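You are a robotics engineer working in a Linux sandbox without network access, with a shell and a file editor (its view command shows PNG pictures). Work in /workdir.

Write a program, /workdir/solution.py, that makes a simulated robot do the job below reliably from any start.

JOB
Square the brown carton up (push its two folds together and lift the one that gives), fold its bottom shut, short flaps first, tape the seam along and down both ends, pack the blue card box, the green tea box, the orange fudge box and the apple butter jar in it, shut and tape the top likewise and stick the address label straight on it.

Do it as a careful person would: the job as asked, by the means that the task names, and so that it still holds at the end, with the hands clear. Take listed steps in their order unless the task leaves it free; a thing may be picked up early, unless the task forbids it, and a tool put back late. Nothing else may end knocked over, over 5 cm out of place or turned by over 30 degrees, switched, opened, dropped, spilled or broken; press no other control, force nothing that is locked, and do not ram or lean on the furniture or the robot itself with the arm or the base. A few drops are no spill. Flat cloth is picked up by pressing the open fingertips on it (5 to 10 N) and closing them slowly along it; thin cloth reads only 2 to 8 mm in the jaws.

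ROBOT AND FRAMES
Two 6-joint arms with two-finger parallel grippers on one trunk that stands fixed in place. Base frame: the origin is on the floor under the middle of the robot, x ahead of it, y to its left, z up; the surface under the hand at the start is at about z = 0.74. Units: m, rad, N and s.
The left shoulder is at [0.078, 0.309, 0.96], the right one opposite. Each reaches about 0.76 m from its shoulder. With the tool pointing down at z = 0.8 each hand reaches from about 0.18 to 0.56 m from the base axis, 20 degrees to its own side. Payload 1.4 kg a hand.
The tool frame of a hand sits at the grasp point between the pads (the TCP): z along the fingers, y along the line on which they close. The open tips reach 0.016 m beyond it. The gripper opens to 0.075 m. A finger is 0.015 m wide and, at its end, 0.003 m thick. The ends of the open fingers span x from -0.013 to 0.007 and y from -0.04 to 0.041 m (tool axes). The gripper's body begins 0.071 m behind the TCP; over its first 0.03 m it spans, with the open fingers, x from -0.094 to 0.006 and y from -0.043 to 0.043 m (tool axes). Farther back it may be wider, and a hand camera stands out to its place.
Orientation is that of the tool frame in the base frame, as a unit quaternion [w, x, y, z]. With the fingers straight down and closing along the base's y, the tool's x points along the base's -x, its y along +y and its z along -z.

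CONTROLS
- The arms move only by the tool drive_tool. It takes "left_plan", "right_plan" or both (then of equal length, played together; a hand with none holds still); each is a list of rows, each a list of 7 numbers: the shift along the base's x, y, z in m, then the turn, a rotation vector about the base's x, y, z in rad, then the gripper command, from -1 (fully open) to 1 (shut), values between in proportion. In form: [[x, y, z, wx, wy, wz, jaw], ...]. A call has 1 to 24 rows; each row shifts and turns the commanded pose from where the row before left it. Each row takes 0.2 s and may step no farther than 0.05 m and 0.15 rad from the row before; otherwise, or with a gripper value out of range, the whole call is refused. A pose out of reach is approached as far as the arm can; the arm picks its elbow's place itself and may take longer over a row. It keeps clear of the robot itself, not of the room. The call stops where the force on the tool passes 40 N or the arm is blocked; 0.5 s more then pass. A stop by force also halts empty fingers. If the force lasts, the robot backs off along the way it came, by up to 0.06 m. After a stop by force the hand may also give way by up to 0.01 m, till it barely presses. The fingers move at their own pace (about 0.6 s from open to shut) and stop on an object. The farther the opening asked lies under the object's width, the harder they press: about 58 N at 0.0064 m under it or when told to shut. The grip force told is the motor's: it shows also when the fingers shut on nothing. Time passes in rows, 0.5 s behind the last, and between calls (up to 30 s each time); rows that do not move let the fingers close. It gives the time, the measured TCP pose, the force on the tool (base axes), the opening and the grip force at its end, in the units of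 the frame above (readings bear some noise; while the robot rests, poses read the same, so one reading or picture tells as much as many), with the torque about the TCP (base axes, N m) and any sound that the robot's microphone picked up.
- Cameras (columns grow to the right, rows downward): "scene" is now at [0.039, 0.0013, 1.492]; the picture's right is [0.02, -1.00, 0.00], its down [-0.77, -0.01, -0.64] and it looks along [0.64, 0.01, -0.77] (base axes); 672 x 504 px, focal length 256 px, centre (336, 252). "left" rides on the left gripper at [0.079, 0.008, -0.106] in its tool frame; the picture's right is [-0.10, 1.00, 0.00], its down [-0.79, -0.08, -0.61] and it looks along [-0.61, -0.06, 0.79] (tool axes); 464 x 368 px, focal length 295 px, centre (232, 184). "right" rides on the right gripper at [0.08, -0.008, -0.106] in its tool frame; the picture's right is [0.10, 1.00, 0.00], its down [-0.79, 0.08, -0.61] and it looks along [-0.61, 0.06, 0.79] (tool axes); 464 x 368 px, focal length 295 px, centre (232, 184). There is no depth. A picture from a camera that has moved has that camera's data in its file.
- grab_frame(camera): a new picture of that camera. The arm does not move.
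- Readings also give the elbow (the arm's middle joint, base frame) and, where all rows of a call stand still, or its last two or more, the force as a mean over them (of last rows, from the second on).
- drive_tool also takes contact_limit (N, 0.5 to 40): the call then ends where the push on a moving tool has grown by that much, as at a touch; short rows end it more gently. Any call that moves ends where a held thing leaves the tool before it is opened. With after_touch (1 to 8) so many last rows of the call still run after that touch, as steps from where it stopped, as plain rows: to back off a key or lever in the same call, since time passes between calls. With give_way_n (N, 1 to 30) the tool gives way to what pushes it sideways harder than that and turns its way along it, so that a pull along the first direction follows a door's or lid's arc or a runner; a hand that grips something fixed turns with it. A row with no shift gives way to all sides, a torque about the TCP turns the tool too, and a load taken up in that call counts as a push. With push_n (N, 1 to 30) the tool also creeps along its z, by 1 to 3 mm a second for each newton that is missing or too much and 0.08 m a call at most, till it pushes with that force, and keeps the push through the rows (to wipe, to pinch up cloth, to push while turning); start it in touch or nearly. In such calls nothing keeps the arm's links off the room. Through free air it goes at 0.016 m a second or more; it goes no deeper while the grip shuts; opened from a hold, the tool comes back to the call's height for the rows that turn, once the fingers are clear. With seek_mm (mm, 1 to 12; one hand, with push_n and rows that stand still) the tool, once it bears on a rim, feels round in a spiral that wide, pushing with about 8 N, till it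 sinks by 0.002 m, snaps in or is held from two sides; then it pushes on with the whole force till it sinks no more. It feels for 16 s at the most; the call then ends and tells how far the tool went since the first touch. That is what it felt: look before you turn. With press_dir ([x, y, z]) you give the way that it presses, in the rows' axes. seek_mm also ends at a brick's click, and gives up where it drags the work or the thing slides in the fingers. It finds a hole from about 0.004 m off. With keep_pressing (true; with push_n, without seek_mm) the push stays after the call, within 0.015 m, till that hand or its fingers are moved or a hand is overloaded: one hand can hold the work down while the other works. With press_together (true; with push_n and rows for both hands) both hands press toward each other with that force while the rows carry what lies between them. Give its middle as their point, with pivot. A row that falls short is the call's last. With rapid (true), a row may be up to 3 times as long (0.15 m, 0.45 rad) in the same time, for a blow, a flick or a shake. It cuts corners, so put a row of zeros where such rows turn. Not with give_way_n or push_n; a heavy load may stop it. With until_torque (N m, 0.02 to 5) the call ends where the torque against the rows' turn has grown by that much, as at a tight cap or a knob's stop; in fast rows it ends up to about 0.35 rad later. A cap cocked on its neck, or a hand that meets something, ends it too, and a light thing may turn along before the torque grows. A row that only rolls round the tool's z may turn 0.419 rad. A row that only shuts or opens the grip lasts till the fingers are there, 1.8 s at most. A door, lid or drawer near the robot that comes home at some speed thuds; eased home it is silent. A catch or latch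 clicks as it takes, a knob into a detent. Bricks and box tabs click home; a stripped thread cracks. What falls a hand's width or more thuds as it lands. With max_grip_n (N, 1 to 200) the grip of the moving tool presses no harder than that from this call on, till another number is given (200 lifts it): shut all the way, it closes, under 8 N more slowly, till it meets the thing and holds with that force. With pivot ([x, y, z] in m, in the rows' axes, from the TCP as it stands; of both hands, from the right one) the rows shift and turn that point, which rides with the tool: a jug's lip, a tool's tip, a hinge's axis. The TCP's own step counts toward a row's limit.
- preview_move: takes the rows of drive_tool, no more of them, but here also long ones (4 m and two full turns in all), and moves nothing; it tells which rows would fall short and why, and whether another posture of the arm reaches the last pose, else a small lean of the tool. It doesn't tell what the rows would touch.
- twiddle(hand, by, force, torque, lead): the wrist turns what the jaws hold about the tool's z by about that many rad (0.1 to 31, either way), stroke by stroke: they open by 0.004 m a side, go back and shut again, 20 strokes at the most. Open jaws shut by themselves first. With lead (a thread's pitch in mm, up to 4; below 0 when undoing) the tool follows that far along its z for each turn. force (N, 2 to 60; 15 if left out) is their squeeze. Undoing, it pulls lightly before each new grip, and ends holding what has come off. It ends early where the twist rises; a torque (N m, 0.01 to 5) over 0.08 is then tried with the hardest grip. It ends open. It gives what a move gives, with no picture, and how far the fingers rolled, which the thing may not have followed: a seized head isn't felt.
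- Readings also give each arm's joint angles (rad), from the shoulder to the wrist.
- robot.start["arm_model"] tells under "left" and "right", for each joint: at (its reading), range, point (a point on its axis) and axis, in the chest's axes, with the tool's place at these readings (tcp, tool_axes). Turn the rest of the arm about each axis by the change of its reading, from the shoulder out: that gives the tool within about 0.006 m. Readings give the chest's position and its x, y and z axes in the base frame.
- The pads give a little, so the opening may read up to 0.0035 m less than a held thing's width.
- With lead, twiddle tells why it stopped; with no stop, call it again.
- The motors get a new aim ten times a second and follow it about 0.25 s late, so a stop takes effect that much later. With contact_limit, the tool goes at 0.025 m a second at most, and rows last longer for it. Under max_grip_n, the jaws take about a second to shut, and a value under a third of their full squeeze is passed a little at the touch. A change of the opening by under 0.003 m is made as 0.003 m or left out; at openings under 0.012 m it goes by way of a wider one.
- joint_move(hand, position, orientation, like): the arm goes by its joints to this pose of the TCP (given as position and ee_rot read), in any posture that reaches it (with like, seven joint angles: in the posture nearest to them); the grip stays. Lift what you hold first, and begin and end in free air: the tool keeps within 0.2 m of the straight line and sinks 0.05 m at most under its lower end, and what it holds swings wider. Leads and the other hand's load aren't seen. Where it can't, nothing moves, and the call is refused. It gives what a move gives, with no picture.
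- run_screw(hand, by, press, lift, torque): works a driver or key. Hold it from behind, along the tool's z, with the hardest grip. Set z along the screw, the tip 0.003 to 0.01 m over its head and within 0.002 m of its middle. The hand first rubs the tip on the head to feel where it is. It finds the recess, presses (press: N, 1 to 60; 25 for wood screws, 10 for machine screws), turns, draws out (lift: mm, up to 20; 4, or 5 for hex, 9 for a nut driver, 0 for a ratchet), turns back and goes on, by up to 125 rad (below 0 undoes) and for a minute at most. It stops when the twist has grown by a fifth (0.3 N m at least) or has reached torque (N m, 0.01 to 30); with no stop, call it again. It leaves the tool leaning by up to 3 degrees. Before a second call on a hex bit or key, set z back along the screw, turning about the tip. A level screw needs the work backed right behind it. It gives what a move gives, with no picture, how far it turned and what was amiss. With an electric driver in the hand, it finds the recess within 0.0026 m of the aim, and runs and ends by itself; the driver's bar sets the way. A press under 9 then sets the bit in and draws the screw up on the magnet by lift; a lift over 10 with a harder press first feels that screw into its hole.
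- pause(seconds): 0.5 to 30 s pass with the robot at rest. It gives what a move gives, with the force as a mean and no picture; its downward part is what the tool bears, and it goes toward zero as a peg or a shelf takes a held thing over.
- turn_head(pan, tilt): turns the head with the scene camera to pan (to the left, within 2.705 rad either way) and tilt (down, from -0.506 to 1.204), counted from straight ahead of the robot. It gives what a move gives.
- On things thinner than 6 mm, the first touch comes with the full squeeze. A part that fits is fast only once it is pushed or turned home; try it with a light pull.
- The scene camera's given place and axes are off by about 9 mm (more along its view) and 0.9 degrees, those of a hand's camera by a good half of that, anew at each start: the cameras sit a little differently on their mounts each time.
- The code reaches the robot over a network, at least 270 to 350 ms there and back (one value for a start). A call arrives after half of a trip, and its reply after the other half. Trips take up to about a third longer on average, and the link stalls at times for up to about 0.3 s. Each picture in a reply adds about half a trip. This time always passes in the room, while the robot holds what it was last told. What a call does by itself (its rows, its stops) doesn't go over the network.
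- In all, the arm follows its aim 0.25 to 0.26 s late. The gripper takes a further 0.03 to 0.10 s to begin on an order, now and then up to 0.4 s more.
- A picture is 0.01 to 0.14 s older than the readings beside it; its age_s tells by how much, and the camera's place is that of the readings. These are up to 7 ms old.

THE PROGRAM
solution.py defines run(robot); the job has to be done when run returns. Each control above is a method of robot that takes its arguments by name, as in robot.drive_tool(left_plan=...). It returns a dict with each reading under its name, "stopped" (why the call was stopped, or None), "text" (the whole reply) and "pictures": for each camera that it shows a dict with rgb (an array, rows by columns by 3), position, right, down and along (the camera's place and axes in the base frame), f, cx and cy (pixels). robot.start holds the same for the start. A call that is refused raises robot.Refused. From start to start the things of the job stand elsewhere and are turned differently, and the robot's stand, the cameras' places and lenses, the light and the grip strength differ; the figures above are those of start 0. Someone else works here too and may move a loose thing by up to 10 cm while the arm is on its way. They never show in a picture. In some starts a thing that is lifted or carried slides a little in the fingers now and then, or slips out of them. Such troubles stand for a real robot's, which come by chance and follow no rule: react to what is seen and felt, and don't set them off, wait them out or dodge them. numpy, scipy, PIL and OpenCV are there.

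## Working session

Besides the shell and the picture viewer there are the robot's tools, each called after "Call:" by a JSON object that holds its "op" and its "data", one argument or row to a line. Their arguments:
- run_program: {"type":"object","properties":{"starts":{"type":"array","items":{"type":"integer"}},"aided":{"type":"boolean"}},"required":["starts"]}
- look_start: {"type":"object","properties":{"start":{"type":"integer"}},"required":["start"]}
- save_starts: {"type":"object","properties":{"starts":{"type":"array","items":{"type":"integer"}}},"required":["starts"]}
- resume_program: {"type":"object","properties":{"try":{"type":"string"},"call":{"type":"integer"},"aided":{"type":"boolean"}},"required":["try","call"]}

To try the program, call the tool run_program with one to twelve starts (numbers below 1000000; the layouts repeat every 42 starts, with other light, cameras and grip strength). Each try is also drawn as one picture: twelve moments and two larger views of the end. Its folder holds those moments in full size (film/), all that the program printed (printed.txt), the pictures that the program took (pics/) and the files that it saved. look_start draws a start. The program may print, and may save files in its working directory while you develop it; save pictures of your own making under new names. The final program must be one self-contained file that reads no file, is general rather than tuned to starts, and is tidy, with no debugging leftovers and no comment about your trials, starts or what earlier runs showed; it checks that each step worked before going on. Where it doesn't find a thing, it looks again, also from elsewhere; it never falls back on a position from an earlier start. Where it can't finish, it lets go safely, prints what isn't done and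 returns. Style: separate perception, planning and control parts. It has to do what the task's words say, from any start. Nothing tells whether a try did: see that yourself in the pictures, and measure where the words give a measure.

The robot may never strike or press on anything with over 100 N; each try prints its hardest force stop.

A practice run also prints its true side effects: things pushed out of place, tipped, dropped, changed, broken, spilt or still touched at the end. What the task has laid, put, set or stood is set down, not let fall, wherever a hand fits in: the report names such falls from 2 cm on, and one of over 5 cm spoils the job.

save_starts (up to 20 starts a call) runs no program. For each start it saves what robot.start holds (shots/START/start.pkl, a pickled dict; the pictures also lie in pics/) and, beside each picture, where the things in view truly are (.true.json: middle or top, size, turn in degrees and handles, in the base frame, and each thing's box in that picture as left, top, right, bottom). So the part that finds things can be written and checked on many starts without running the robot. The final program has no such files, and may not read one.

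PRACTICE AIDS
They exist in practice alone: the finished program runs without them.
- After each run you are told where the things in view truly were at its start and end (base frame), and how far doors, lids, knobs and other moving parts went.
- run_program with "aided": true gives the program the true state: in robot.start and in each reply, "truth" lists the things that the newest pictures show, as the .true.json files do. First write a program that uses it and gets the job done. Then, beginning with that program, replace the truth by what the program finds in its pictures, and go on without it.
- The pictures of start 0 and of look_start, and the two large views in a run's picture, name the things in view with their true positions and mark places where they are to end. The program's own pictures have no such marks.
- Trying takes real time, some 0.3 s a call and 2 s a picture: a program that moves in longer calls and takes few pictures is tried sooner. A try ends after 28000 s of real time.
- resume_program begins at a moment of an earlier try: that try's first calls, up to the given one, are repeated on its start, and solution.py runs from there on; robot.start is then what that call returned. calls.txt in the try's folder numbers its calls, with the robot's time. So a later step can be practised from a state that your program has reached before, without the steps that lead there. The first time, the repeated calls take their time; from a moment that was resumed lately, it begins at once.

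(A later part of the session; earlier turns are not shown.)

View /workdir/v/a.png

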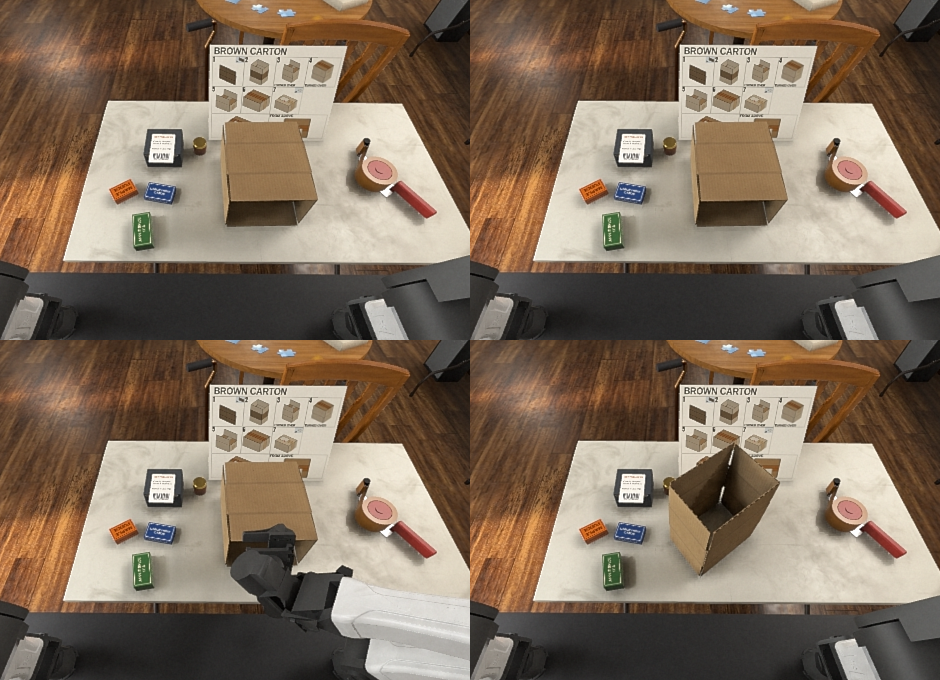

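```bash
cd /workdir; python - <<'E'
s=open('src/hook.py').read()
s=s.replace("""        if len(A)<2: return None,9
""","""        w=P[sides.index('front')]; ax=(w[3]-w[0])/length(w[3]-w[0]); mid=w[2:].mean(0)-ax*.0505; u=(w[1]-w[0])/length(w[1]-w[0]); I=T.get('brown carton inside')
        if 'brown carton' in T: A.append(mid); B.append(T['brown carton']['centre'])
        if len(A)<4 and I:
            p=mid+.0817*np.cross(ax,u)+.045*ax*(-1 if like.tail_shut else 1); yaw=like.yaw+wrapped(I['yaw']+90-like.yaw,180)
            for k in(-.1,.1): A.append(p+V(0,k,0)); B.append(I['top']+Rz(yaw)@V(0,k,0))
        elif len(A)==1:
            yaw=like.yaw+wrapped(T['brown carton']['yaw']+90-like.yaw,180); A=[mid+V(0,k,0) for k in(-.1,.1)]; B=[B[0]+Rz(yaw)@V(0,k,0) for k in(-.1,.1)]
        if len(A)<2: return None,9
""")
open('src/hook.py','w').write(s)
s=open('src/40_perception.py').read()
s=s.replace('''def likeness(view''','''def brown_print(view, leaflet):
    """Points of the leaflet that look like card."""
    a, b, d = leaflet.hulls()[0][[0, 1, 2]]
    up, across = np.meshgrid(np.linspace(0, 1, 100), np.linspace(0, 1, 140))
    points = a + np.outer(up, b - a) + np.outer(across, d - a)
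    return points[view.read(view.brown(), points) > 0.3]


def likeness(view''')
s=s.replace('''    sure = view.mask(scene.table.hulls() + scene.leaflet.hulls(), -1) & ~view.mask(others, 1)
''','''    sure = (view.mask(scene.table.hulls() + scene.leaflet.hulls(), -1)
            & ~view.mask(others + list(scene.brown_print[:, None]), 1))
''')
s=s.replace('''    def mask(self, hulls, grow=0):
        canvas = np.zeros(self.shape, np.uint8)
        self.draw(canvas, hulls)
''','''    def mask(self, hulls, grow=0, dots=np.empty((0, 3))):
        canvas = np.zeros(self.shape, np.uint8)
        self.draw(canvas, hulls)
        canvas[self.pixels(dots)] = 1
''').replace("view.mask(others + list(scene.brown_print[:, None]), 1))","view.mask(others, 1, scene.brown_print))")
s=s.replace('''    def read(self, image, points):
        """The values of an image where the points are seen."""
        u, v = np.moveaxis(np.clip(self.project(points) + 0.5, 0, V(*self.shape[::-1]) - 1).astype(int), -1, 0)
        return image[v, u]
''','''    def pixels(self, points):
        """Rows and columns in which the points are seen."""
        u, v = np.moveaxis(np.clip(self.project(points) + 0.5, 0, V(*self.shape[::-1]) - 1).astype(int), -1, 0)
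        return v, u
''')
s=s.replace("points[view.read(view.brown(), points) > 0.3]","points[view.brown()[view.pixels(points)] > 0.3]")
open('src/40_perception.py','w').write(s)
s=open('src/60_scripts.py').read()
s=s.replace("view.read(view.plain(), tips)","view.plain()[view.pixels(tips)]"); open('src/60_scripts.py','w').write(s)
s=open('src/75_eye.py').read()
s=s.replace("not view.read(covered, place))","not covered[view.pixels(place)])").replace("Scene(table, leaflet, None, None, None, {})","Scene(table, leaflet, brown_print(view, leaflet))"); open('src/75_eye.py','w').write(s)
s=open('src/30_things.py').read()
s=s.replace("""    feeder: Feeder
    gun: Gun
    carton: Carton
    goods: dict
""","""    brown_print: np.ndarray             # points of the leaflet that could be taken for the carton
    feeder: Feeder = None
    gun: Gun = None
    carton: Carton = None
    goods: dict = field(default_factory=dict)
"""); open('src/30_things.py','w').write(s)
s=open('t_places.py').read().replace("Scene(tb,lf,Feeder","Scene(tb,lf,None,Feeder"); open('t_places.py','w').write(s)
E
cat >> dv.py <<'E'
def view_of(e):
    """the view and state that the program had at a logged picture"""
    import core as c
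    c.ROBOT=None; S=c.loads(e['state']); cam=c.Camera.of(e['pic']); C=c.Calibration(); C.unknowns=S['unknowns']
    for a,x in zip(c.ARMS,S['errors']): a.errors=x
    if e['camera']=='scene':
        v=c.View(C.camera(cam),e['pic']['rgb']); v.hidden|=v.mask([c.PLATFORM.corners()],2)
        for a in c.ARMS: v.hide(*a.balls(joints(e,a),e[a.name+'_finger_gap'],S['key'][a].held))
    else:
        a=c.LEFT if e['camera']=='left' else c.RIGHT; read=pose(e,a); true=c.Frame(*a.chain(joints(e,a))[:2])
        v=c.View(c.replace(cam,origin=true.place(read.local(cam.origin)),axes=true.axes@read.axes.T@cam.axes),e['pic']['rgb'])
        x,r=a.balls(joints(e,a),e[a.name+'_finger_gap']); v.hide(x[:len(c.HAND)-5],r[:len(c.HAND)-5]-.004)
    return v,S['scene']
def overlay(v,rgb,things,z=2,dim=True):
    im=cv2.resize(rgb,None,fx=z,fy=z,interpolation=cv2.INTER_CUBIC)
    if dim: m=cv2.resize(np.uint8(v.hidden),None,fx=z,fy=z)>0; im[m]=im[m]//2+np.uint8([0,0,60])
    for t,col in things:
        for h in (t.hulls() if t else []): cv2.polylines(im,[cv2.convexHull(np.int32((v.project(h)+.5)*z*16-8))],True,col,1,cv2.LINE_AA,4)
    return im
E
python build.py; cat > t_c.py <<'E'
from dv import *
from core import *
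import time
for n,L in logs('058'):
    ims=[]; bp=None
    for i in(18,24,25,26,28,29):
        e=L[i]; v,S=view_of(e)
        if bp is None: bp=brown_print(v,S.leaflet)
        S.brown_print=bp; t,r=true_carton(e['T'],S.carton); t0=time.time()
        c=find_carton(v,S,[S.carton],dict(shear=4) if i>24 else None); f=Fit(v,carton_evidence(v,S),[t])
        print(i,brief(t),'%.0f'%(r*1000),diff(c,t),c and c.shear,np.array(f.quality(t))*100,'%.1fs'%(time.time()-t0))
        ims.append(overlay(v,e['pic']['rgb'],[(t,(0,255,0)),(c,(0,255,255))])[250:650,560:980])
    mont(ims,3)
E
OMP_NUM_THREADS=1 python t_c.py
```

```text
18 449 -170 3 ly s2 [0 0 0 0] 2 -6,-1,-0 2.0 [90.3  4. ] 0.1s
24 449 -168 2 ly s2 [0 -0 0 0] 2 -5,2,0 2.0 [55.1  0.5] 0.1s
25 459 -166 1 ly s18 [0 2 -0 0] 2 2,-4,0 13.002311794303608 [68.   1.4] 0.1s
26 460 -168 2 ly s90 [0 0 0 0] 1 -6,-1,-1 91.63993639549113 [84.7  1. ] 0.1s
28 460 -168 2 ly s91 [-0 2 -1 1] 2 -4,-1,-1 91.91330421796397 [60.8  0. ] 0.1s
29 425 -107 40 up s91 [0 0 0 0] 0 none None [75.2 14.2] 0.7s
```

View /workdir/v/a.png

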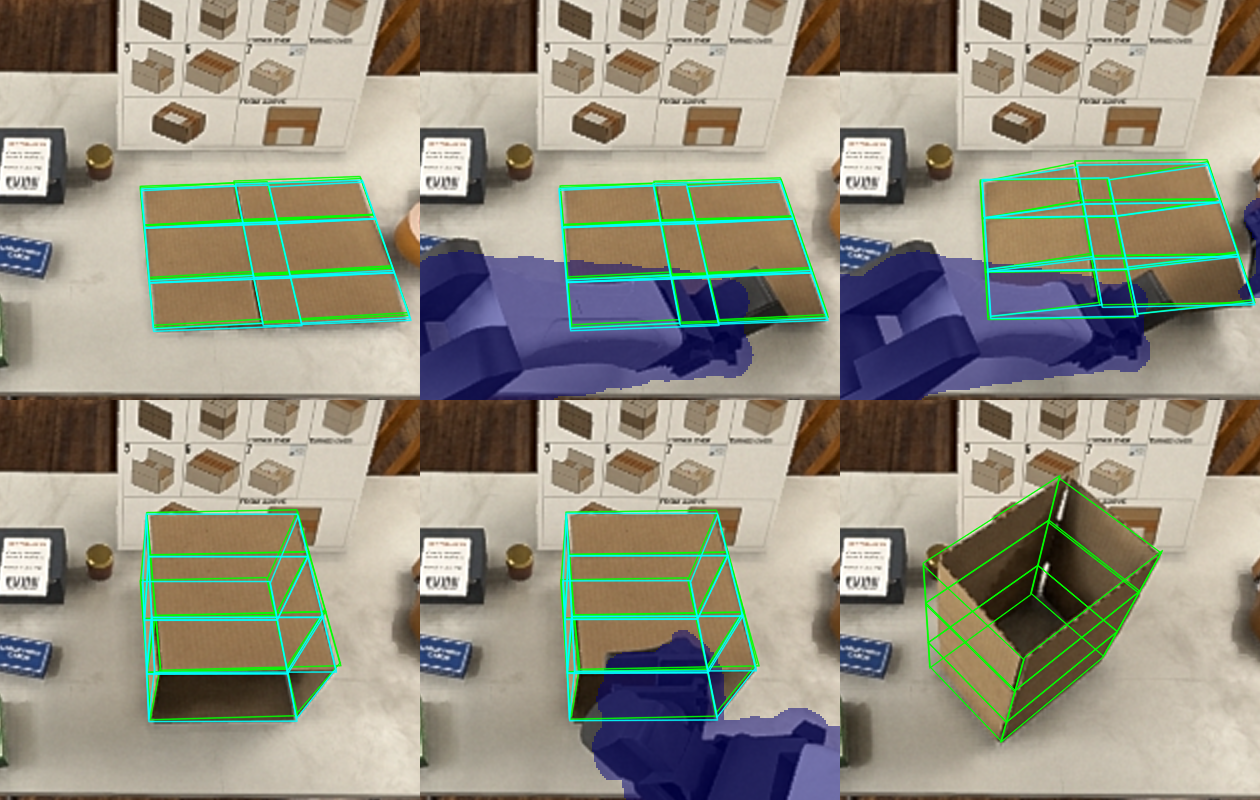

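```bash
cd /workdir; cat > t_c.py <<'E'
from dv import *
from core import *
ims=[]
for n,L in logs('058'):
    e=L[29]; v,S=view_of(e)
    for x in (v.tint.sum(-1),v.tint[...,0]*2,v.tint[...,1]*2): ims.append(cv2.resize(cv2.applyColorMap(np.uint8(np.clip(x*255,0,255)),cv2.COLORMAP_JET)[130:320,290:470,::-1],None,fx=2,fy=2,interpolation=cv2.INTER_NEAREST))
for n,L in logs('054'):
    p=L[0]['pic']; v=View(Camera.of(p),p['rgb']); I=L[0]['T'].get('brown carton inside')
    if not I: continue
    c=V(*I['top'])+V(.045,0,0); c=Carton(c[0],c[1],I['yaw']+90); m=v.mask(c.hulls(),-5); t=v.tint[m]; print(n,np.median(t,0)*100,np.percentile(t.sum(-1),[2,50,98])*100,'light %.2f'%np.median(v.light[m]))
mont(ims,3)
E
OMP_NUM_THREADS=1 python t_c.py
```

```text
6 [20.2 28.7] [22.2 48.9 55.1] light 0.58
7 [19.2 26.1] [38.4 45.4 50.6] light 0.56
10 [19.8 27.5] [41.6 47.4 51.8] light 0.56
12 [19.8 26.9] [ 0.5 46.8 51.2] light 0.55
17 [19.  28.2] [31.9 47.3 51.9] light 0.53
21 [19.5 28.1] [38.  47.8 54.3] light 0.54
22 [18.3 26.3] [38.9 44.6 49.1] light 0.56
27 [19.1 26.4] [ 9.1 45.6 50.4] light 0.58
29 [19.6 27.1] [11.6 46.5 52.8] light 0.53
32 [19.2 26.3] [40.5 45.5 48.5] light 0.57
36 [20.  27.5] [ 1.9 47.5 52.9] light 0.56
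41 [20.1 29.5] [44.3 49.8 53.9] light 0.52
```

View /workdir/v/a.png

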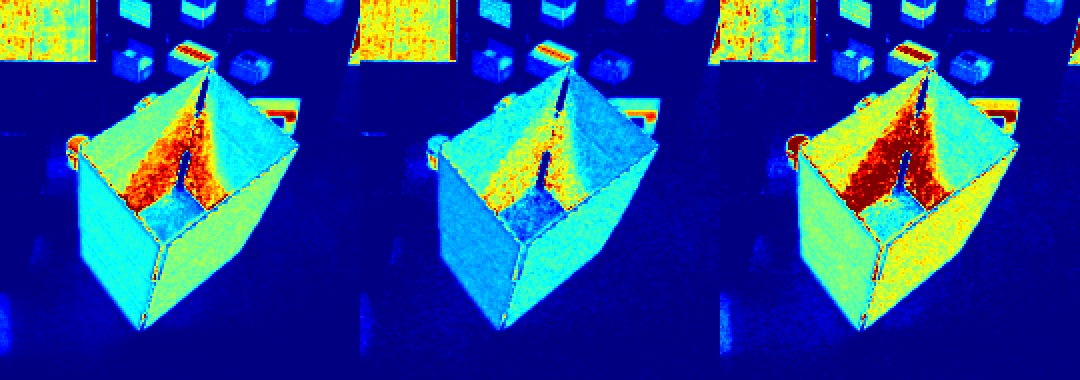

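```bash
cd /workdir; python - <<'E'
s=open('src/30_things.py').read()
s=s.replace("""        return [*panels, panels[:4, :2].reshape(-1, 3)] if self.tail_shut else list(panels)
""","""        return [*panels, panels[:4, 0] if self.tail_shut else panels[8:, 2]]
""")
open('src/30_things.py','w').write(s)
s=open('src/80_job.py').read()
s=s.replace("if not self.look(self.scene.carton, tube).standing:","if not self.look(self.scene.carton, tube, shear=2).standing:")
open('src/80_job.py','w').write(s)
import pickle,sys
E
python build.py; python - <<'E'
# patch the old checkpoint with the new scene field
from dv import *
import core
from core import *
core.ROBOT=None
exec(open('e_job.py').read(),core.__dict__)
core.ROBOT=object.__new__(core.Dev)
C=pickle.load(open('runs/058_start19/checks.pkl','rb'))
(n,L),=logs('058'); v,S=view_of(L[18]); bp=brown_print(v,S.leaflet); print(len(bp))
core.ROBOT=object.__new__(core.Dev)
for k,(n,b) in C.items():
    job,err=loads(b)
    if job.scene: job.scene.brown_print=bp
    C[k]=n,dumps((job,err))
pickle.dump(C,open('runs/058_start19/checks.pkl','wb'))
E
python build.py e_job.py 058 "stand it b"
```

```text
2478
resume 058_start19 call 105 88179
```

Call:
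{"op": "resume_program", "data": {
  "try": "058_start19",
  "call": 105,
  "aided": true
}}

```text
start 19: the program ran to its end; ended at 406 s after 55 calls; force stops 0; side effects: care carton left bottom is still touched; care carton front bottom is still touched; picture: runs/059_start19/film.png
truly, at the start (base frame, m): blue card box middle [0.434, 0.144, 0.75], turned -100.0 degrees; brown carton inside top [0.404, -0.172, 0.823], turned -87.0 degrees; green tea box middle [0.302, 0.18, 0.759], turned 10.0 degrees; orange fudge box middle [0.436, 0.259, 0.755], turned 123.0 degrees; apple butter jar middle [0.615, 0.021, 0.764], turned 136.0 degrees; address label middle [0.565, 0.14, 0.815], turned -90.0 degrees; brown carton left bottom flap middle [0.36, -0.144, 0.748], turned to 0.0 degrees (shut 90.0, open 0.0); brown carton front bottom flap middle [0.358, -0.174, 0.742], turned to 0.0 degrees (shut 90.0, open 0.0); brown carton left wall middle [0.447, -0.14, 0.748], turned to 2.0 degrees (shut 90.0, open 0.0); brown carton back bottom flap middle [0.364, -0.334, 0.751], turned to 0.0 degrees (shut 90.0, open 0.0); brown carton back wall middle [0.456, -0.33, 0.751], turned to 178.0 degrees (shut 90.0, open 0.0); brown carton left top flap middle [0.535, -0.136, 0.748], turned to 0.0 degrees (shut 90.0, open 0.0); brown carton front top flap middle [0.54, -0.166, 0.742], turned to 0.0 degrees (shut 90.0, open 0.0); brown carton back top flap middle [0.547, -0.326, 0.751], turned to 0.0 degrees (shut 90.0, open 0.0); red tape gun middle [0.434, -0.536, 0.769], turned 10.0 degrees; leaflet middle [0.759, -0.22, 0.873], turned -90.0 degrees
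truly, at the end (base frame, m): brown carton middle [0.444, -0.095, 0.872], turned -14.0 degrees; blue card box middle [0.434, 0.144, 0.75], turned -100.0 degrees; brown carton inside top [0.464, -0.016, 0.916], turned -14.0 degrees; green tea box middle [0.302, 0.18, 0.759], turned 10.0 degrees; orange fudge box middle [0.436, 0.259, 0.755], turned 123.0 degrees; apple butter jar middle [0.615, 0.022, 0.764], turned 137.0 degrees; address label middle [0.565, 0.14, 0.815], turned -90.0 degrees; brown carton left bottom flap middle [0.412, -0.038, 0.959], turned to -0.0 degrees (shut 90.0, open 0.0); brown carton front bottom flap middle [0.444, -0.093, 0.963], turned to 1.9 degrees (shut 90.0, open 0.0); brown carton left wall middle [0.413, -0.038, 0.871], turned to 33.0 degrees (shut 90.0, open 0.0); brown carton front top flap middle [0.444, -0.094, 0.78], turned to 1.1 degrees (shut 90.0, open 0.0); brown carton back bottom flap middle [0.596, -0.039, 0.963], turned to -1.1 degrees (shut 90.0, open 0.0); brown carton left top flap middle [0.412, -0.038, 0.784], turned to -1.2 degrees (shut 90.0, open 0.0); brown carton right bottom flap middle [0.627, -0.095, 0.959], turned to 1.3 degrees (shut 90.0, open 0.0); brown carton right wall middle [0.627, -0.096, 0.872], turned to 33.0 degrees (shut 90.0, open 0.0); brown carton right top flap middle [0.627, -0.096, 0.784], turned to 1.4 degrees (shut 90.0, open 0.0)
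truly, parts that move: brown carton left bottom flap turns from 90 (shut) to 0 (open) degrees: 0 at the start, -1.4 to 6.4 on the way, -0 at the end; brown carton front bottom flap turns from 90 (shut) to 0 (open) degrees: 0 at the start, -1.3 to 4.4 on the way, 1.9 at the end; brown carton left wall turns from 90 (shut) to 0 (open) degrees: 2 at the start, 2 to 135 on the way, 33 at the end; brown carton back bottom flap turns from 90 (shut) to 0 (open) degrees: 0 at the start, -4.3 to 1.3 on the way, -1.1 at the end; brown carton back wall turns from 90 (shut) to 0 (open) degrees: 178 at the start, 45 to 178 on the way, 147.1 at the end; brown carton left top flap turns from 90 (shut) to 0 (open) degrees: 0 at the start, -1.2 to 0.4 on the way, -1.2 at the end; brown carton front top flap turns from 90 (shut) to 0 (open) degrees: 0 at the start, -0.4 to 2.8 on the way, 1.1 at the end; brown carton back top flap turns from 90 (shut) to 0 (open) degrees: 0 at the start, -0.2 to 1.3 on the way, -0.2 at the end
# stand it bottom up 105 283s
 C 461 -168 2 ly s91 [0 0 0 0]  ~ -6,-0,-1 
 c 460 -168 2 ly s91 [-0 2 -1 1] 
pinch 0.0025
 C 460 -83 37 up s91 [0 0 0 0]  ~ -1,-4,-0 s85
# fold the bottom shut 125 332s
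 C 460 -83 37 up s91 [0 0 0 0]  ~ 1,-6,1 
 c 464 -87 37 up s86 [-0 1 -0 1] 
shorts [ 63.1 -46.7 116.8] [-1.2  4.7 -0.9]
 c 486 -40 74 up s52 [2 0 -1 -1] 
near [40.1 22.9 43.7]
 c 536 -61 67 up s54 [1 1 -1 -1] 
Trying to fold the bottom shut: stopped in row 5 (left hand): the arm was blocked (hand on something outside); the commanded pose is now the measured one.
Not done: fold the bottom shut; tape the bottom; lay it on its side; stand it upright; pack the blue card box; pack the green tea box; pack the apple butter jar; pack the orange fudge box; fold the top shut; tape the top; stick the label on; put the tape gun back.
```

View /workdir/runs/059_start19/film.png

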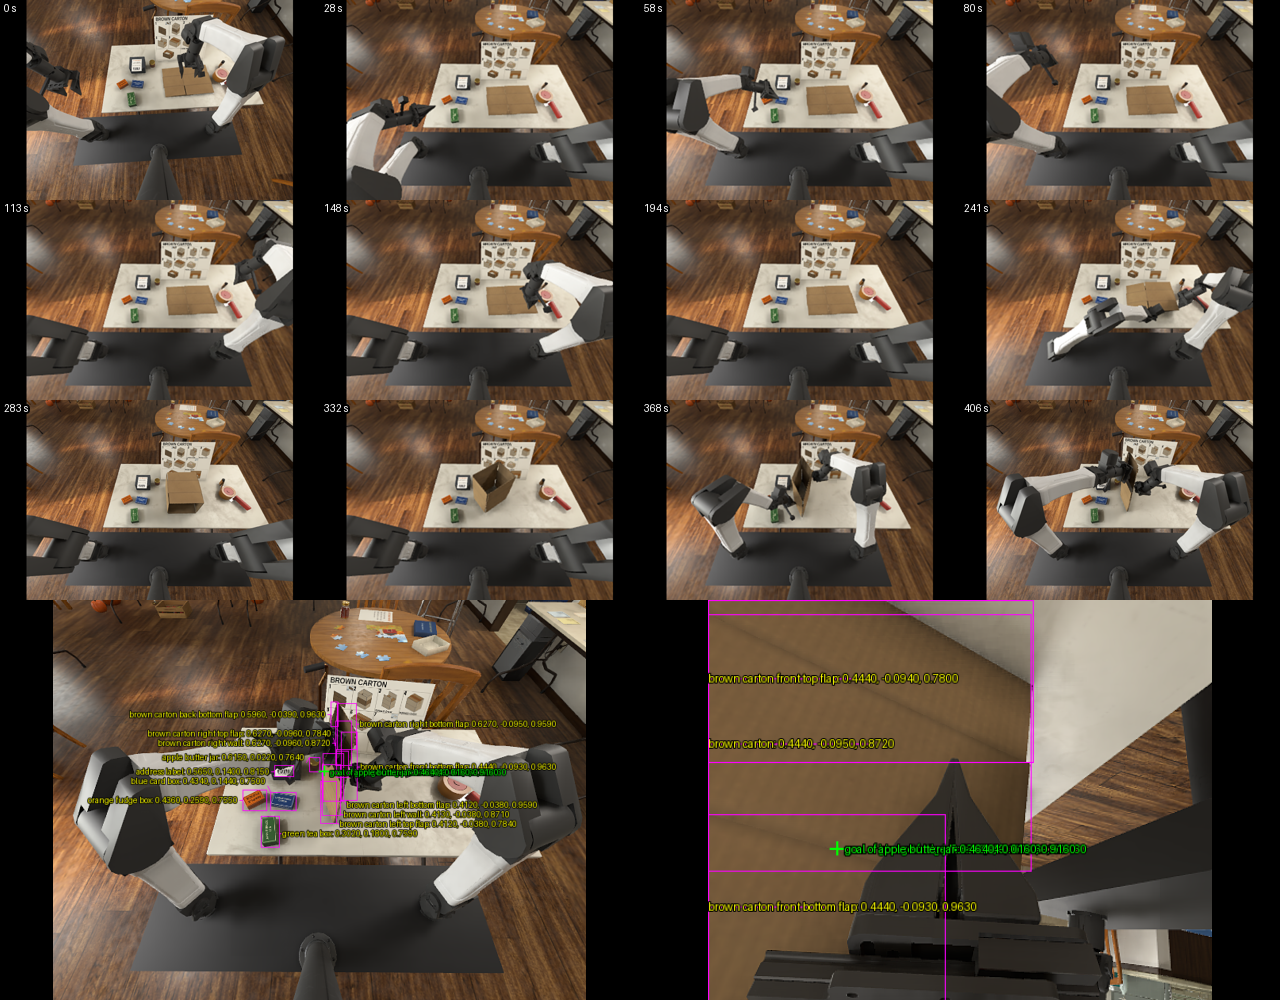

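```bash
cd /workdir; cat > tr.py <<'E'
"""tr.py RUN n0 n1 [arm] : tip places over calls"""
import sys
from dv import *
import core
from core import *
d=sorted(glob.glob('/workdir/runs/%s*'%sys.argv[1]))[-1]; C=pickle.load(open(d+'/calls.pkl','rb')); L=pickle.load(open(d+'/log.pkl','rb'))
core.ROBOT=None; S=loads(L[-1]['state'])
for a,x in zip(ARMS,S['errors']): a.errors=x
for n,name,r,*x in C:
    if int(sys.argv[2])<=n<=int(sys.argv[3]) and 'left_position' in r:
        o='%d %.0fs'%(n,r['time'])
        for a in ARMS:
            if len(sys.argv)>4 and sys.argv[4]!=a.name[0]: continue
            p,R=a.chain(joints(r,a))[:2]; o+=' | %s'%np.int32((p+R@TIP)*1000)+' F%s g%.0f'%(np.int32(r[a.name+'_force']),r[a.name+'_finger_gap']*1000)
            if len(x)>1 and x[1]: o+=' e%s'%np.int32((x[1][a.name]-p-R@x[2][a.name])*1000)
        print(o,r.get('stopped') or '',r.get('heard') or '')
E
python tr.py 059 126 142
```

```text
127 338s | [ 383   58 1017] F[0 1 0] g0 | [  91 -573 1027] F[0 0 0] g0  
128 344s | [ 384   59 1017] F[0 0 0] g0 | [ 473 -429 1033] F[0 0 0] g0  
129 347s | [ 383   58 1017] F[0 0 0] g0 | [ 546 -200 1011] F[3 0 1] g0  
131 349s | [399  37 970] F[-1  0  1] g0 | [ 539 -188  969] F[2 0 2] g0  
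132 350s | [398  36 969] F[0 0 0] g0 | [ 539 -188  969] F[2 0 1] g0  
133 352s | [411  17 967] F[-5  6 -1] g0 | [ 521 -166  968] F[ 0 -2  0] g0  
134 353s | [425  -1 953] F[-1  1  2] g0 | [ 512 -141  964] F[ 2 -2  4] g0  
135 354s | [434 -14 923] F[-1  2  4] g0 | [ 498 -132  932] F[4 0 2] g0  
136 356s | [431 -13 892] F[ 1  0 -2] g0 | [ 504 -124  923] F[4 0 5] g0  
137 358s | [379  24 802] F[-4  3  1] g0 | [ 504 -125  923] F[ 0 -1  3] g0  
138 359s | [379  24 802] F[0 1 0] g0 | [ 509 -125  909] F[-5 -2  4] g0  
139 360s | [379  24 802] F[-2  1  0] g0 | [ 535 -128  902] F[-1  0  5] g0  
140 362s | [379  24 802] F[-1  0  0] g0 | [ 534 -149  871] F[-1  0  2] g0  
141 368s | [379  24 802] F[-1  1  0] g0 | [ 531 -153  859] F[-1  0  0] g0  
142 370s | [378  25 801] F[0 0 0] g0 | [ 494 -113  964] F[-5  0 -2] g0  
```

```bash
cd /workdir; python - <<'E'
s=open('src/60_scripts.py').read()
old=s[s.index("    angles = np.r_[-6, np.arange(0, 91, 10)]\n    askew, roll = choices((0, -12, 12)"):s.index("    lean, inward, upright, roll = choices(")]
new='''    askew, roll = choices((0, -12, 12), (0, -8, 8))

    def left(angle, beyond, force=0.0, shift=NIL):
        """The side of the fingers bears on the flap's edge, with their tip so far beyond it."""
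        tilt = np.interp(angle, (10, 45, 90), (92, 76, 68))
        points = flap_keys(TO_LEFT, angle, Carton.FLAP + np.minimum(beyond, 0), 0.022, 0.001)[0] + 0.003 * UP
        points = points + np.maximum(beyond, 0)[..., None] * vectors(0, -sind(tilt + 15), -cosd(tilt + 15))
        pushes = np.asarray(force)[..., None] * vectors(0, -0.25 * ramp(angle, 40, 0), -1)
        return room, Path(LEFT, points + shift, Rz(askew) @ tilted(0, -tilt, roll), 0, pushes).within(rim)
    angles = np.r_[np.arange(0, 81, 10), 85, 90]
    plan = choose((askew / 15) ** 2 + (roll / 8) ** 2,
                  left(V(0, 0), 0.022, shift=np.outer((0.04, 0.01), UP)),
                  left(angles, np.interp(angles, (70, 90), (0.022, -0.027)), 3),
                  left(V(94), -0.027, 17),
                  left(V(90, 90, 90), -0.027, shift=vectors(0, (0, 0.02, 0.08), (0.004, 0.016, 0.036))))

    angles = np.r_[-6, np.arange(0, 91, 10)]
'''
s=s.replace(old,new).replace("def plan_squaring(flat, room, most=140)","def plan_squaring(flat, room, most=144)")
open('src/60_scripts.py','w').write(s)
s=open('src/80_job.py').read()
s=s.replace('''        driver.follow(left_in, right_in, step=0.015)
        driver.settle(*ARMS, within=0.002)
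        driver.follow(left_fold, right_fold, step=0.012, every=3, steer=ARMS)
        driver.follow(left_hold, step=0.004)
        print('shorts', driver.error(LEFT) * 1000, driver.error(RIGHT) * 1000)
''','''        driver.follow(left_in, step=0.015)
        driver.settle(LEFT, within=0.002)
        driver.follow(left_fold, step=0.012, every=3, steer=[LEFT], guard=0.025)
        driver.follow(left_hold, step=0.004, guard=0.03)
        driver.follow(right_in, step=0.015)
        driver.follow(right_fold, step=0.012, every=3, steer=[RIGHT], guard=0.025)
''')
import re
s=re.sub(r"        +print\('(near|far|tape|22deg err|pinch)'.*\n",lambda m:"        driver.grip(arm, 0)\n" if 'pinch' in m.group(0) else '',s)
s=s.replace("""'steer': [RIGHT]})
            self.eye.confirm(carton)
""","""'steer': [RIGHT]})
""")
open('src/80_job.py','w').write(s)
s=open('src/hook.py').read()
s=s.replace("TRIES=1","TRIES=1; PEEK=''; FINE=''").replace("if a not in('pictures','truth','text')},s.note))","if a not in('pictures','truth','text')},s.note))")
open('src/hook.py','w').write(s)
s=open('e_job.py').read()
s=s.replace("class DevJob","""def peek(d,tag,arms):
    ROBOT.grab_frame(camera='scene'); S=ROBOT.job.scene; t,e=true_carton(ROBOT.truth,S.carton); W=S.carton.frame.axes
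    o=' '.join(a.name[0]+str(np.int32(np.round(W.T@d.error(a)*1000))).replace(' ',',').replace(',,',',').replace(',,',',').replace('[,','[') for a in arms)
    print('  ',ROBOT.n,tag,o,brief(t) if t else '','res%.0f'%(e*1000) if t and e>.004 else '',*extra(d),*d.heard[-1:]); 
def extra(d):
    T=ROBOT.truth; S=ROBOT.job.scene; rim=S.carton.rim
    if d.load[RIGHT] and 'red tape gun' in T:
        t=T['red tape gun']; G=d.pose(RIGHT).axes@GUN_GRASP.axes.T; v=V(*t['centre'])-t['handles'][0]; a=G@V(.0935,.017,0); G=turn_of(np.cross(a,v)/length(a)/length(v))@G
        c=true_carton(T,S.carton)[0]; rim=c.rim if c else rim; p=rim.local(V(*t['centre'])+G@V(.1405,-.0495,0))
        yield 'roller %d,%d,%d'%tuple(p*1000)+' off %d,%d,%d'%tuple(1000*rim.axes.T@(rim.place(p)-d.where(RIGHT,d.key[RIGHT].spot)))
    if ROBOT.note.startswith('pack'):
        t=T.get(ROBOT.note[9:])
        if t: yield 'good %d,%d,%d'%tuple(1000*S.carton.frame.local(V(*t['centre'])))+' y%d t%d'%(wrapped(t['yaw']-S.carton.yaw-90,180),t['tilt'])
    if ROBOT.note.startswith('stick') and 'address label' in T:
        t=T['address label']; yield 'label %d,%d,%d'%tuple(1000*rim.local(V(*t['centre'])))+' y%d t%d'%(wrapped(t['yaw']-S.carton.yaw,180),t['tilt'])
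def on(names): return any(ROBOT.note.startswith(k) for k in names.split(',') if k)
_follow,_command=Driver.follow,Driver.command
def follow(s,*paths,**k):
    import sys
    line=sys._getframe(1); s.inside=True
    try: _follow(s,*paths,**k)
    finally:
        s.inside=False
        if on(PEEK) and line.f_code.co_name!='relax': peek(s,([n for n,v in line.f_locals.items() if v is paths[0]]+['.'])[0],[p.arm for p in paths])
def command(s,paths,**k):
    _command(s,paths,**k)
    if on(FINE) and getattr(s,'inside',0): peek(s,'-',[p.arm for p in paths])
Driver.follow,Driver.command=follow,command
class DevJob""")
open('e_job.py','w').write(s)
E
python build.py e_job.py 058 "stand it b" "PEEK='stand,fold,tape'"; python - <<'E'
from dv import *
import core
from core import *
core.ROBOT=None; exec(open('e_job.py').read(),core.__dict__)
job,err=loads(pickle.load(open('runs/058_start19/checks.pkl','rb'))['stand it bottom up'][1])
P=job.places; print([brief(c) for c in(P.flat,P.upturned,P.lying,P.upright)])
for c in (P.upturned,P.upright): print(plan_short_flaps(c,job.scene.room(job.scene.carton)).cost)
E
```

```text
resume 058_start19 call 105 88179
['443 -170 2 ly s2 [0 0 0 0]', '435 -110 34 up s90 [0 0 0 0]', '465 -130 10 ly s90 [0 0 0 0]', '435 -150 28 up s90 [0 0 0 0]']Traceback (most recent call last):
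  File "<stdin>", line 7, in <module>
  File "/workdir/core.py", line 1260, in plan_short_flaps
    plan = choose((askew / 15) ** 2 + (roll / 8) ** 2,
                  left(V(0, 0), 0.022, shift=np.outer((0.04, 0.01), UP)),
                  left(angles, np.interp(angles, (70, 90), (0.022, -0.027)), 3),
                  left(V(94), -0.027, 17),
                  left(V(90, 90, 90), -0.027, shift=vectors(0, (0, 0.02, 0.08), (0.004, 0.016, 0.036))))
  File "/workdir/core.py", line 1049, in choose
    raise Setback(f'the {arm.name} hand has no {"room" if order else "reach"} for the move')
core.Setback: the left hand has no room for the move
```

```bash
cd /workdir; cat why.py; cat t_map.py; python why.py short:0.435,-0.11,34 2>&1 | tail
```

```text
import core
from core import *
_choose=core.choose
def explain(costs,*phases):
    arm=phases[0][1].arm
    M=np.array([p.aims()[1].min(-1) for _,p in phases]); m=M.min(0)
    ok=np.flatnonzero(m>.02)
    if not len(ok):
        i=m.argmax(); k=M[:,i].argmin(); q,mm=phases[k][1][i].aims(); j=mm.argmin()
        print(arm.name,'no reach: best variant',i,'phase',k,'key',j,'margin %.2f'%m[i],q[j].round(2)); return _choose(costs,*phases)
    C=np.array([r.clearance(arm,p[ok].joints()[0],p.gaps.max(),p.held).min(-1) for r,p in phases]); c=C.min(0)
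    tot=np.ravel(costs)[ok]+4*np.maximum(1-m[ok]/.25,0)**2+np.where(c>0,tightness(c),100-c*100)
    n=tot.argmin(); i=ok[n]; k=C[:,n].argmin(); r,p=phases[k]; p=p[i]; q=p.joints()[0]; j=r.clearance(arm,q,p.gaps.max(),p.held).argmin()
    ce,ra=arm.balls(q[j],p.gaps.max(),p.held); best=(9,)
    for name,B,skip in(('fix',[PLATFORM,TRUNK],0),('box',r.boxes,0),('touch',r.touched,1)):
        for b,box in enumerate(B):
            d=box.distance(ce)-ra
            if skip: d[:FINGER_BALLS]=9; d[len(HAND):-10]=9
            best=min(best,(round(d.min(),3),name,b,int(d.argmin())))
    for rad,tree in r.balls:
        d=tree.query(ce)[0]-ra-rad-.008; best=min(best,(round(d.min(),3),'arm',0,int(d.argmin())))
    b=best[3]; ball=HAND[b,:3] if b<len(HAND) else 'held' if b<len(ra)-10 else 'link%d'%(b-len(ra)+10)
    print(arm.name,'variant',LAST[:,i,0],'of',len(ok),'own %.1f margin %.2f (ph %d)'%(np.ravel(costs)[i],m[i],M[:,i].argmin()),'phase',k,'key',j,float(best[0]),best[1:3],ball)
    return _choose(costs,*phases)
_choices=core.choices
def ch(*v):
    global LAST; LAST=_choices(*v); return LAST
def on(): core.choose=explain; core.choices=ch
def off(): core.choose=_choose; core.choices=_choices
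if __name__=='__main__':
    import sys,t_map; on()
    for a in sys.argv[1:]:
        n,c=a.split(':'); print('--',a)
        try: print('cost %.1f'%t_map.F[n](Carton(*eval(c))).cost)
        except Setback as e: print(e)
from core import *
import sys,time
np.set_printoptions(precision=3,suppress=True,linewidth=200)
room=Room([],Table(.15,-.2,0).boxes())
def closing(c): p=plan_short_flaps(c,room); return p+plan_long_flaps(c,room,p.paths[2])
S=lambda c,shut:replace(c,standing=True,shear=90,tail_shut=shut)
SH=dict(near=90,far=90,left=90,right=90)
def either(f): return cheapest([(0,a) for a in ARMS],f)[1]
F={'sq':lambda c:plan_squaring(c,room),
 'raise1':lambda c:either(lambda a:plan_raising(replace(c,shear=90),Carton(.40,-.13,30),a,room)),
 'raise1to':lambda c:either(lambda a:plan_raising(Carton(.43,-.12,0,shear=90),c,a,room)),
 'raise3':lambda c:either(lambda a:plan_raising(replace(c,shear=90,tail_shut=True),Carton(.40,-.13,30),a,room)),
 'close1':lambda c:closing(S(c,False)),'close2':lambda c:closing(S(c,True)),
 'tape1':lambda c:plan_taping(S(c,False),GUN_GRASP,room),'tape2':lambda c:plan_taping(S(c,True),GUN_GRASP,room),
 'pack':lambda c:sum((plan_packing(replace(g,x=c.x-.08,y=c.y+.24,yaw=120),S(c,True),room) for g in GOODS),Plan()),'label':lambda c:plan_labelling(Feeder(.6,.14,0),replace(S(c,True),**SH),room),
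 'gun':lambda c:plan_gun_lift(Gun(c.x+.1,c.y-.4,c.yaw),room),
 'tumble':lambda c:plan_tumble(replace(S(c,False),**SH),Carton(.43,-.11,10),room),
 'tumbleto':lambda c:plan_tumble(replace(S(Carton(.40,-.13,30),False),**SH),c,room)}
def show(name,yaws,xs=np.arange(.33,.52,.03),ys=np.arange(-.04,-.26,-.03)):
    t=time.time(); print(name,'yaws',yaws,'y',ys)
    for x in xs:
        row=[]
        for yaw in yaws:
            for y in ys:
                try: row.append('%3.0f'%F[name](Carton(x,y,yaw)).cost)
                except Setback as e: e=str(e); row.append(' '+('l' if 'left' in e else 'r' if 'right' in e else 't')+('#' if 'room' in e else '.'))
            row.append(' |')
        print('%.2f'%x,''.join(row))
    print('%.2f s each'%((time.time()-t)/len(xs)/len(ys)/len(yaws)))
if __name__=='__main__':
    for a in sys.argv[1:]:
        n,y=a.split(':'); show(n,eval(y+','))
-- short:0.435,-0.11,34
Traceback (most recent call last):
  File "/workdir/why.py", line 34, in <module>
    try: print('cost %.1f'%t_map.F[n](Carton(*eval(c))).cost)
                           ~~~~~~~^^^
KeyError: 'short'
```

```bash
cd /workdir; python why.py close1:0.435,-0.11,34 close2:.435,-.15,28 2>&1 | tail
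```

```text
-- close1:0.435,-0.11,34
left variant [0. 0.] of 9 own 0.0 margin 0.24 (ph 1) phase 1 key 7 -0.009 ('touch', 6) [-0.062  0.011 -0.066]
the left hand has no room for the move
-- close2:.435,-.15,28
left variant [-12.   0.] of 5 own 0.6 margin 0.10 (ph 1) phase 1 key 8 -0.018 ('touch', 6) [-0.044 -0.03  -0.086]
the left hand has no room for the move
```

```bash
cd /workdir; python - <<'E'
s=open('src/60_scripts.py').read()
s=s.replace("""        points = flap_keys(TO_LEFT, angle, Carton.FLAP + np.minimum(beyond, 0), 0.022, 0.001)[0] + 0.003 * UP
""","""        along = np.interp(beyond, (-0.027, 0.01), (0.022, -0.012))
        points = flap_keys(TO_LEFT, angle, Carton.FLAP + np.minimum(beyond, 0), along, 0.001)[0] + 0.003 * UP
""").replace("np.interp(angles, (70, 90), (0.022, -0.027))","np.interp(angles, (30, 70, 90), (0.022, 0.012, -0.027))")
open('src/60_scripts.py','w').write(s)
E
python build.py e_job.py 058 "stand it b" "PEEK='stand,fold,tape'" "FINE='fold'"; python why.py close1:0.435,-0.11,34 close2:.435,-.15,28 2>&1 | tail;  python t_map.py close1:28,40 close2:28
```

```text
resume 058_start19 call 105 88179
-- close1:0.435,-0.11,34
left variant [12.  0.] of 9 own 0.6 margin 0.20 (ph 1) phase 2 key 0 0.006 ('touch', 4) [-0.028  0.008 -0.048]
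right variant [30. 20. 18. 70.] of 10 own 1.4 margin 0.23 (ph 0) phase 1 key 10 0.012 ('touch', 5) [-0.009  0.03  -0.086]
right variant [35. 20.  0.] of 33 own 0.0 margin 0.43 (ph 0) phase 2 key 0 0.054 ('touch', 1) [-0.006 -0.011 -0.06 ]
left variant [  0. -48.] of 12 own 0.0 margin 0.70 (ph 0) phase 2 key 0 0.023 ('arm', 0) [-0.079 -0.016 -0.08 ]
cost 8.5
-- close2:.435,-.15,28
left variant [-12.   0.] of 3 own 0.6 margin 0.05 (ph 1) phase 1 key 7 -0.013 ('touch', 6) [-0.079  0.03  -0.086]
the left hand has no room for the move
close1 yaws (28, 40) y [-0.04 -0.07 -0.1  -0.13 -0.16 -0.19 -0.22 -0.25]
0.33  l# 10  9  9  9 11 13 13 | l# 12 10 11 12 13 r. r. |
0.36  10  9  9  9  9 11 11 13 | l# 10  9 11 11 12 r. r. |
0.39   8  8  8  9  9 10 11 12 | 10  9  9 11 11 12 14 r. |
0.42   8  8  9  9  9 10 11 11 |  9  9  9 11 11 11 13 r. |
0.45   8  8  9  8  9 10 11 12 | 10 10 11 11 11 11 14 r. |
0.48   9  9  8  9  9 11 12 l. | 12 11 11 11 11 14 r. r. |
0.51  10 11 10 11 12 14 l. l. | 15 13 13 15 r. r. r. r. |
0.05 s each
close2 yaws (28,) y [-0.04 -0.07 -0.1  -0.13 -0.16 -0.19 -0.22 -0.25]
0.33  l. l. l. l. l. l. l. l# |
0.36  l. l. l. l. l. l. l# 15 |
0.39  l. l. l. l. l. l# l# 12 |
0.42  l. l. l. l. l# l# 11 11 |
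0.45  l. l. l# l# l# 12 12 11 |
0.48  l# l# l# l# 11 11 11 11 |
0.51  l# l# 12 10 10 10 11 14 |
0.02 s each
```

```bash
cd /workdir; python - <<'E'
s=open('src/60_scripts.py').read()
old=s[s.index('def plan_short_flaps'):s.index("    lean, inward, upright, roll = choices(")]
new='''def plan_short_flaps(carton, room):
    """Fold both short flaps; the left hand holds its one down, the right bends its one well over.

    An open tube folds flat between two pushes, so its left flap is wedged over from above.
    """
    rim, boxes = carton.rim, replace(carton, near=0, far=0).boxes()
    room = room.touching(*boxes[:4], boxes[4], boxes[6])
    angles = np.r_[-6, np.arange(0, 91, 10)]
    askew, roll = choices((0, -12, 12), (0, -10, 10))

    def left(angle, clear=0.005, force=1.0, extra=NIL, shift=NIL):
        points, pushes = flap_keys(TO_LEFT, angle, 0.053, 0.022, clear, force)
        turn = Rz(askew) @ tilted(0, -np.interp(angle, (0, 90), (58, 68)), roll)
        return room, Path(LEFT, points + shift, turn, 0, pushes + extra).within(rim)

    def wedge(angle, force=0.0, rise=0.0):
        tilt = np.interp(angle, (10, 45, 90), (92, 76, 68))
        beyond = np.interp(angle, (30, 70, 90), (0.022, 0.012, -0.027))
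        points = flap_keys(TO_LEFT, angle, Carton.FLAP + np.minimum(beyond, 0),
                           np.interp(angle, (70, 90), (-0.012, 0.022)), 0.001)[0]
        points += np.maximum(beyond, 0)[:, None] * vectors(0, -sind(tilt + 15), -cosd(tilt + 15))
        return room, Path(LEFT, points + vectors(0, 0, 0.003 + rise), Rz(askew) @ tilted(0, -tilt, roll), 0,
                          force * vectors(0, -0.25 * ramp(angle, 40, 0), -1)).within(rim)
    folding = ((left(V(-6, -6), V(0.04, 0.015), shift=np.outer((0.05, 0), UP)), left(angles)) if carton.tail_shut
               else (wedge(V(0, 0), rise=V(0.04, 0.01)), wedge(np.r_[angles[1:-1], 85, 90], 3)))
    plan = choose((askew / 15) ** 2 + (roll / 12) ** 2, *folding,
                  left(V(94), force=0, extra=downward(17)),
                  left(V(90, 90, 90), V(0.008, 0.02, 0.04), 0, shift=np.outer((0, 0.02, 0.08), TO_LEFT)))

'''
s=s.replace(old,new)
open('src/60_scripts.py','w').write(s)
s=open('src/80_job.py').read()
old=s[s.index("        driver.follow(left_in, step=0.015)"):s.index("        driver.follow(bend,")]
new='''        driver.follow(left_in, right_in, step=0.015)
        driver.settle(*ARMS, within=0.002)
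        driver.follow(left_fold, *[right_fold] * carton.tail_shut, step=0.012, every=3, steer=ARMS, guard=0.025)
        driver.follow(left_hold, step=0.004, guard=0.03)
        if not carton.tail_shut:
            driver.follow(right_fold, step=0.012, every=3, steer=[RIGHT], guard=0.025)
'''
s=s.replace(old,new); open('src/80_job.py','w').write(s)
E
python build.py e_job.py 058 "stand it b" "PEEK='stand,fold,tape'" "FINE='fold'"; python why.py close1:0.435,-0.11,34 close2:.435,-.15,28 2>&1 | grep cost
```

```text
resume 058_start19 call 105 88179
cost 8.0
cost 6.7
```

Call:
{"op": "resume_program", "data": {
  "try": "058_start19",
  "call": 105,
  "aided": true
}}

```text
start 19: the program ran to its end; ended at 378 s after 57 calls; force stops 0; side effects: care carton left bottom is still touched; picture: runs/060_start19/film.png
truly, at the start (base frame, m): blue card box middle [0.434, 0.144, 0.75], turned -100.0 degrees; brown carton inside top [0.404, -0.172, 0.823], turned -87.0 degrees; green tea box middle [0.302, 0.18, 0.759], turned 10.0 degrees; orange fudge box middle [0.436, 0.259, 0.755], turned 123.0 degrees; apple butter jar middle [0.615, 0.021, 0.764], turned 136.0 degrees; address label middle [0.565, 0.14, 0.815], turned -90.0 degrees; brown carton left bottom flap middle [0.36, -0.144, 0.748], turned to 0.0 degrees (shut 90.0, open 0.0); brown carton front bottom flap middle [0.358, -0.174, 0.742], turned to 0.0 degrees (shut 90.0, open 0.0); brown carton left wall middle [0.447, -0.14, 0.748], turned to 2.0 degrees (shut 90.0, open 0.0); brown carton back bottom flap middle [0.364, -0.334, 0.751], turned to 0.0 degrees (shut 90.0, open 0.0); brown carton back wall middle [0.456, -0.33, 0.751], turned to 178.0 degrees (shut 90.0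, open 0.0); brown carton left top flap middle [0.535, -0.136, 0.748], turned to 0.0 degrees (shut 90.0, open 0.0); brown carton front top flap middle [0.54, -0.166, 0.742], turned to 0.0 degrees (shut 90.0, open 0.0); brown carton back top flap middle [0.547, -0.326, 0.751], turned to 0.0 degrees (shut 90.0, open 0.0); red tape gun middle [0.434, -0.536, 0.769], turned 10.0 degrees; leaflet middle [0.759, -0.22, 0.873], turned -90.0 degrees
truly, at the end (base frame, m): brown carton middle [0.335, -0.132, 0.873], turned -50.0 degrees; blue card box middle [0.434, 0.144, 0.75], turned -100.0 degrees; brown carton inside top [0.397, -0.079, 0.917], turned -50.0 degrees; green tea box middle [0.302, 0.18, 0.759], turned 10.0 degrees; orange fudge box middle [0.436, 0.259, 0.755], turned 123.0 degrees; apple butter jar middle [0.615, 0.021, 0.764], turned 136.0 degrees; address label middle [0.565, 0.14, 0.815], turned -90.0 degrees; brown carton left bottom flap middle [0.352, -0.027, 0.922], turned to 85.2 degrees (shut 90.0, open 0.0); brown carton front bottom flap middle [0.334, -0.131, 0.964], turned to -1.1 degrees (shut 90.0, open 0.0); brown carton right bottom flap middle [0.47, -0.166, 0.962], turned to 1.3 degrees (shut 90.0, open 0.0); brown carton left wall middle [0.328, 0.004, 0.871], turned to 87.6 degrees (shut 90.0, open 0.0); brown carton back bottom flap middle [0.464, -0.031, 0.964], turned to 0.1 degrees (shut 90.0, open 0.0); brown carton back wall middle [0.465, -0.032, 0.873], turned to 92.4 degrees (shut 90.0, open 0.0); brown carton right wall middle [0.472, -0.167, 0.874], turned to 87.6 degrees (shut 90.0, open 0.0); brown carton front top flap middle [0.334, -0.134, 0.781], turned to -2.2 degrees (shut 90.0, open 0.0); brown carton left top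 flap middle [0.329, 0.003, 0.784], turned to -0.0 degrees (shut 90.0, open 0.0)
truly, parts that move: brown carton left bottom flap turns from 90 (shut) to 0 (open) degrees: 0 at the start, 0 to 85.2 on the way, 85.2 at the end; brown carton front bottom flap turns from 90 (shut) to 0 (open) degrees: 0 at the start, -1.1 to 0 on the way, -1.1 at the end; brown carton left wall turns from 90 (shut) to 0 (open) degrees: 2 at the start, 2 to 90.7 on the way, 87.6 at the end; brown carton back bottom flap turns from 90 (shut) to 0 (open) degrees: 0 at the start, -1.4 to 0.1 on the way, 0.1 at the end; brown carton back wall turns from 90 (shut) to 0 (open) degrees: 178 at the start, 89.3 to 178 on the way, 92.4 at the end; brown carton left top flap turns from 90 (shut) to 0 (open) degrees: 0 at the start, 0 to 0 on the way, -0 at the end; brown carton front top flap turns from 90 (shut) to 0 (open) degrees: 0 at the start, -2.2 to 2.1 on the way, -2.2 at the end; brown carton back top flap turns from 90 (shut) to 0 (open) degrees: 0 at the start, 0 to 1.6 on the way, 1.6 at the end
# stand it bottom up 105 283s
 C 460 -168 2 ly s91 [0 0 0 0]  ~ -6,-0,-1 
 c 460 -168 2 ly s91 [-0 2 -1 1] 
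   114 enter r[0,1,0] 460 -168 2 ly s91 [-0 2 -1 1] 
   116 hook r[-1,0,4] 521 -164 1 ly s90 [-0 2 -1 1] res89
   118 pinch r[-1,1,4] 518 -162 2 ly s87 [-0 2 -1 1] res90
   123 carry r[-2,0,0] 406 -130 36 up s87 [-0 2 -1 1] res63
   125 unpinch r[-3,-1,-2] 396 -146 39 up s86 [-0 1 0 1] 
   127 settle r[-2,-2,-4] 396 -146 39 up s86 [-0 1 0 1] 
   129 leave r[-2,-2,-6] 401 -141 39 up s86 [-0 1 0 1] 
 C 397 -136 39 up s91 [0 0 0 0]  ~ 0,-5,-0 s85
# fold the bottom shut 132 335s
 C 397 -136 39 up s91 [0 0 0 0]  ~ 1,-5,1 
 c 401 -141 39 up s86 [-0 1 0 1] 
   140 - l[0,0,-1] r[-1,-1,2] 402 -141 39 up s86 [-0 1 0 1] 
   141 left_in l[0,0,-1] r[-1,-1,2] 402 -141 39 up s86 [-0 1 0 1] 
   145 - l[1,-1,3] 402 -141 39 up s86 [-0 1 0 6] 
   147 - l[0,-2,1] 405 -146 39 up s86 [-0 4 0 16] 
   149 - l[1,0,-2] 405 -146 39 up s86 [-0 4 0 31] 
   151 - l[1,2,-7] 404 -145 39 up s86 [-0 4 0 42] 
   153 - l[2,4,-13] 405 -146 39 up s86 [-1 4 0 52] 
   155 - l[3,6,-15] 403 -127 39 up s87 [-1 1 0 64] 
   157 - l[3,2,0] 397 -97 40 up s88 [-1 1 0 83] 
   159 - l[2,2,-5] 399 -84 40 up s88 [-1 1 0 83] 
   160 left_fold l[2,2,-5] 399 -84 40 up s88 [-1 1 0 83] 
   162 left_hold l[0,0,0] 400 -81 40 up s88 [-1 1 0 85] 
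Trying to fold the bottom shut: an arm fell short.
Not done: fold the bottom shut; tape the bottom; lay it on its side; stand it upright; pack the blue card box; pack the green tea box; pack the apple butter jar; pack the orange fudge box; fold the top shut; tape the top; stick the label on; put the tape gun back.
```

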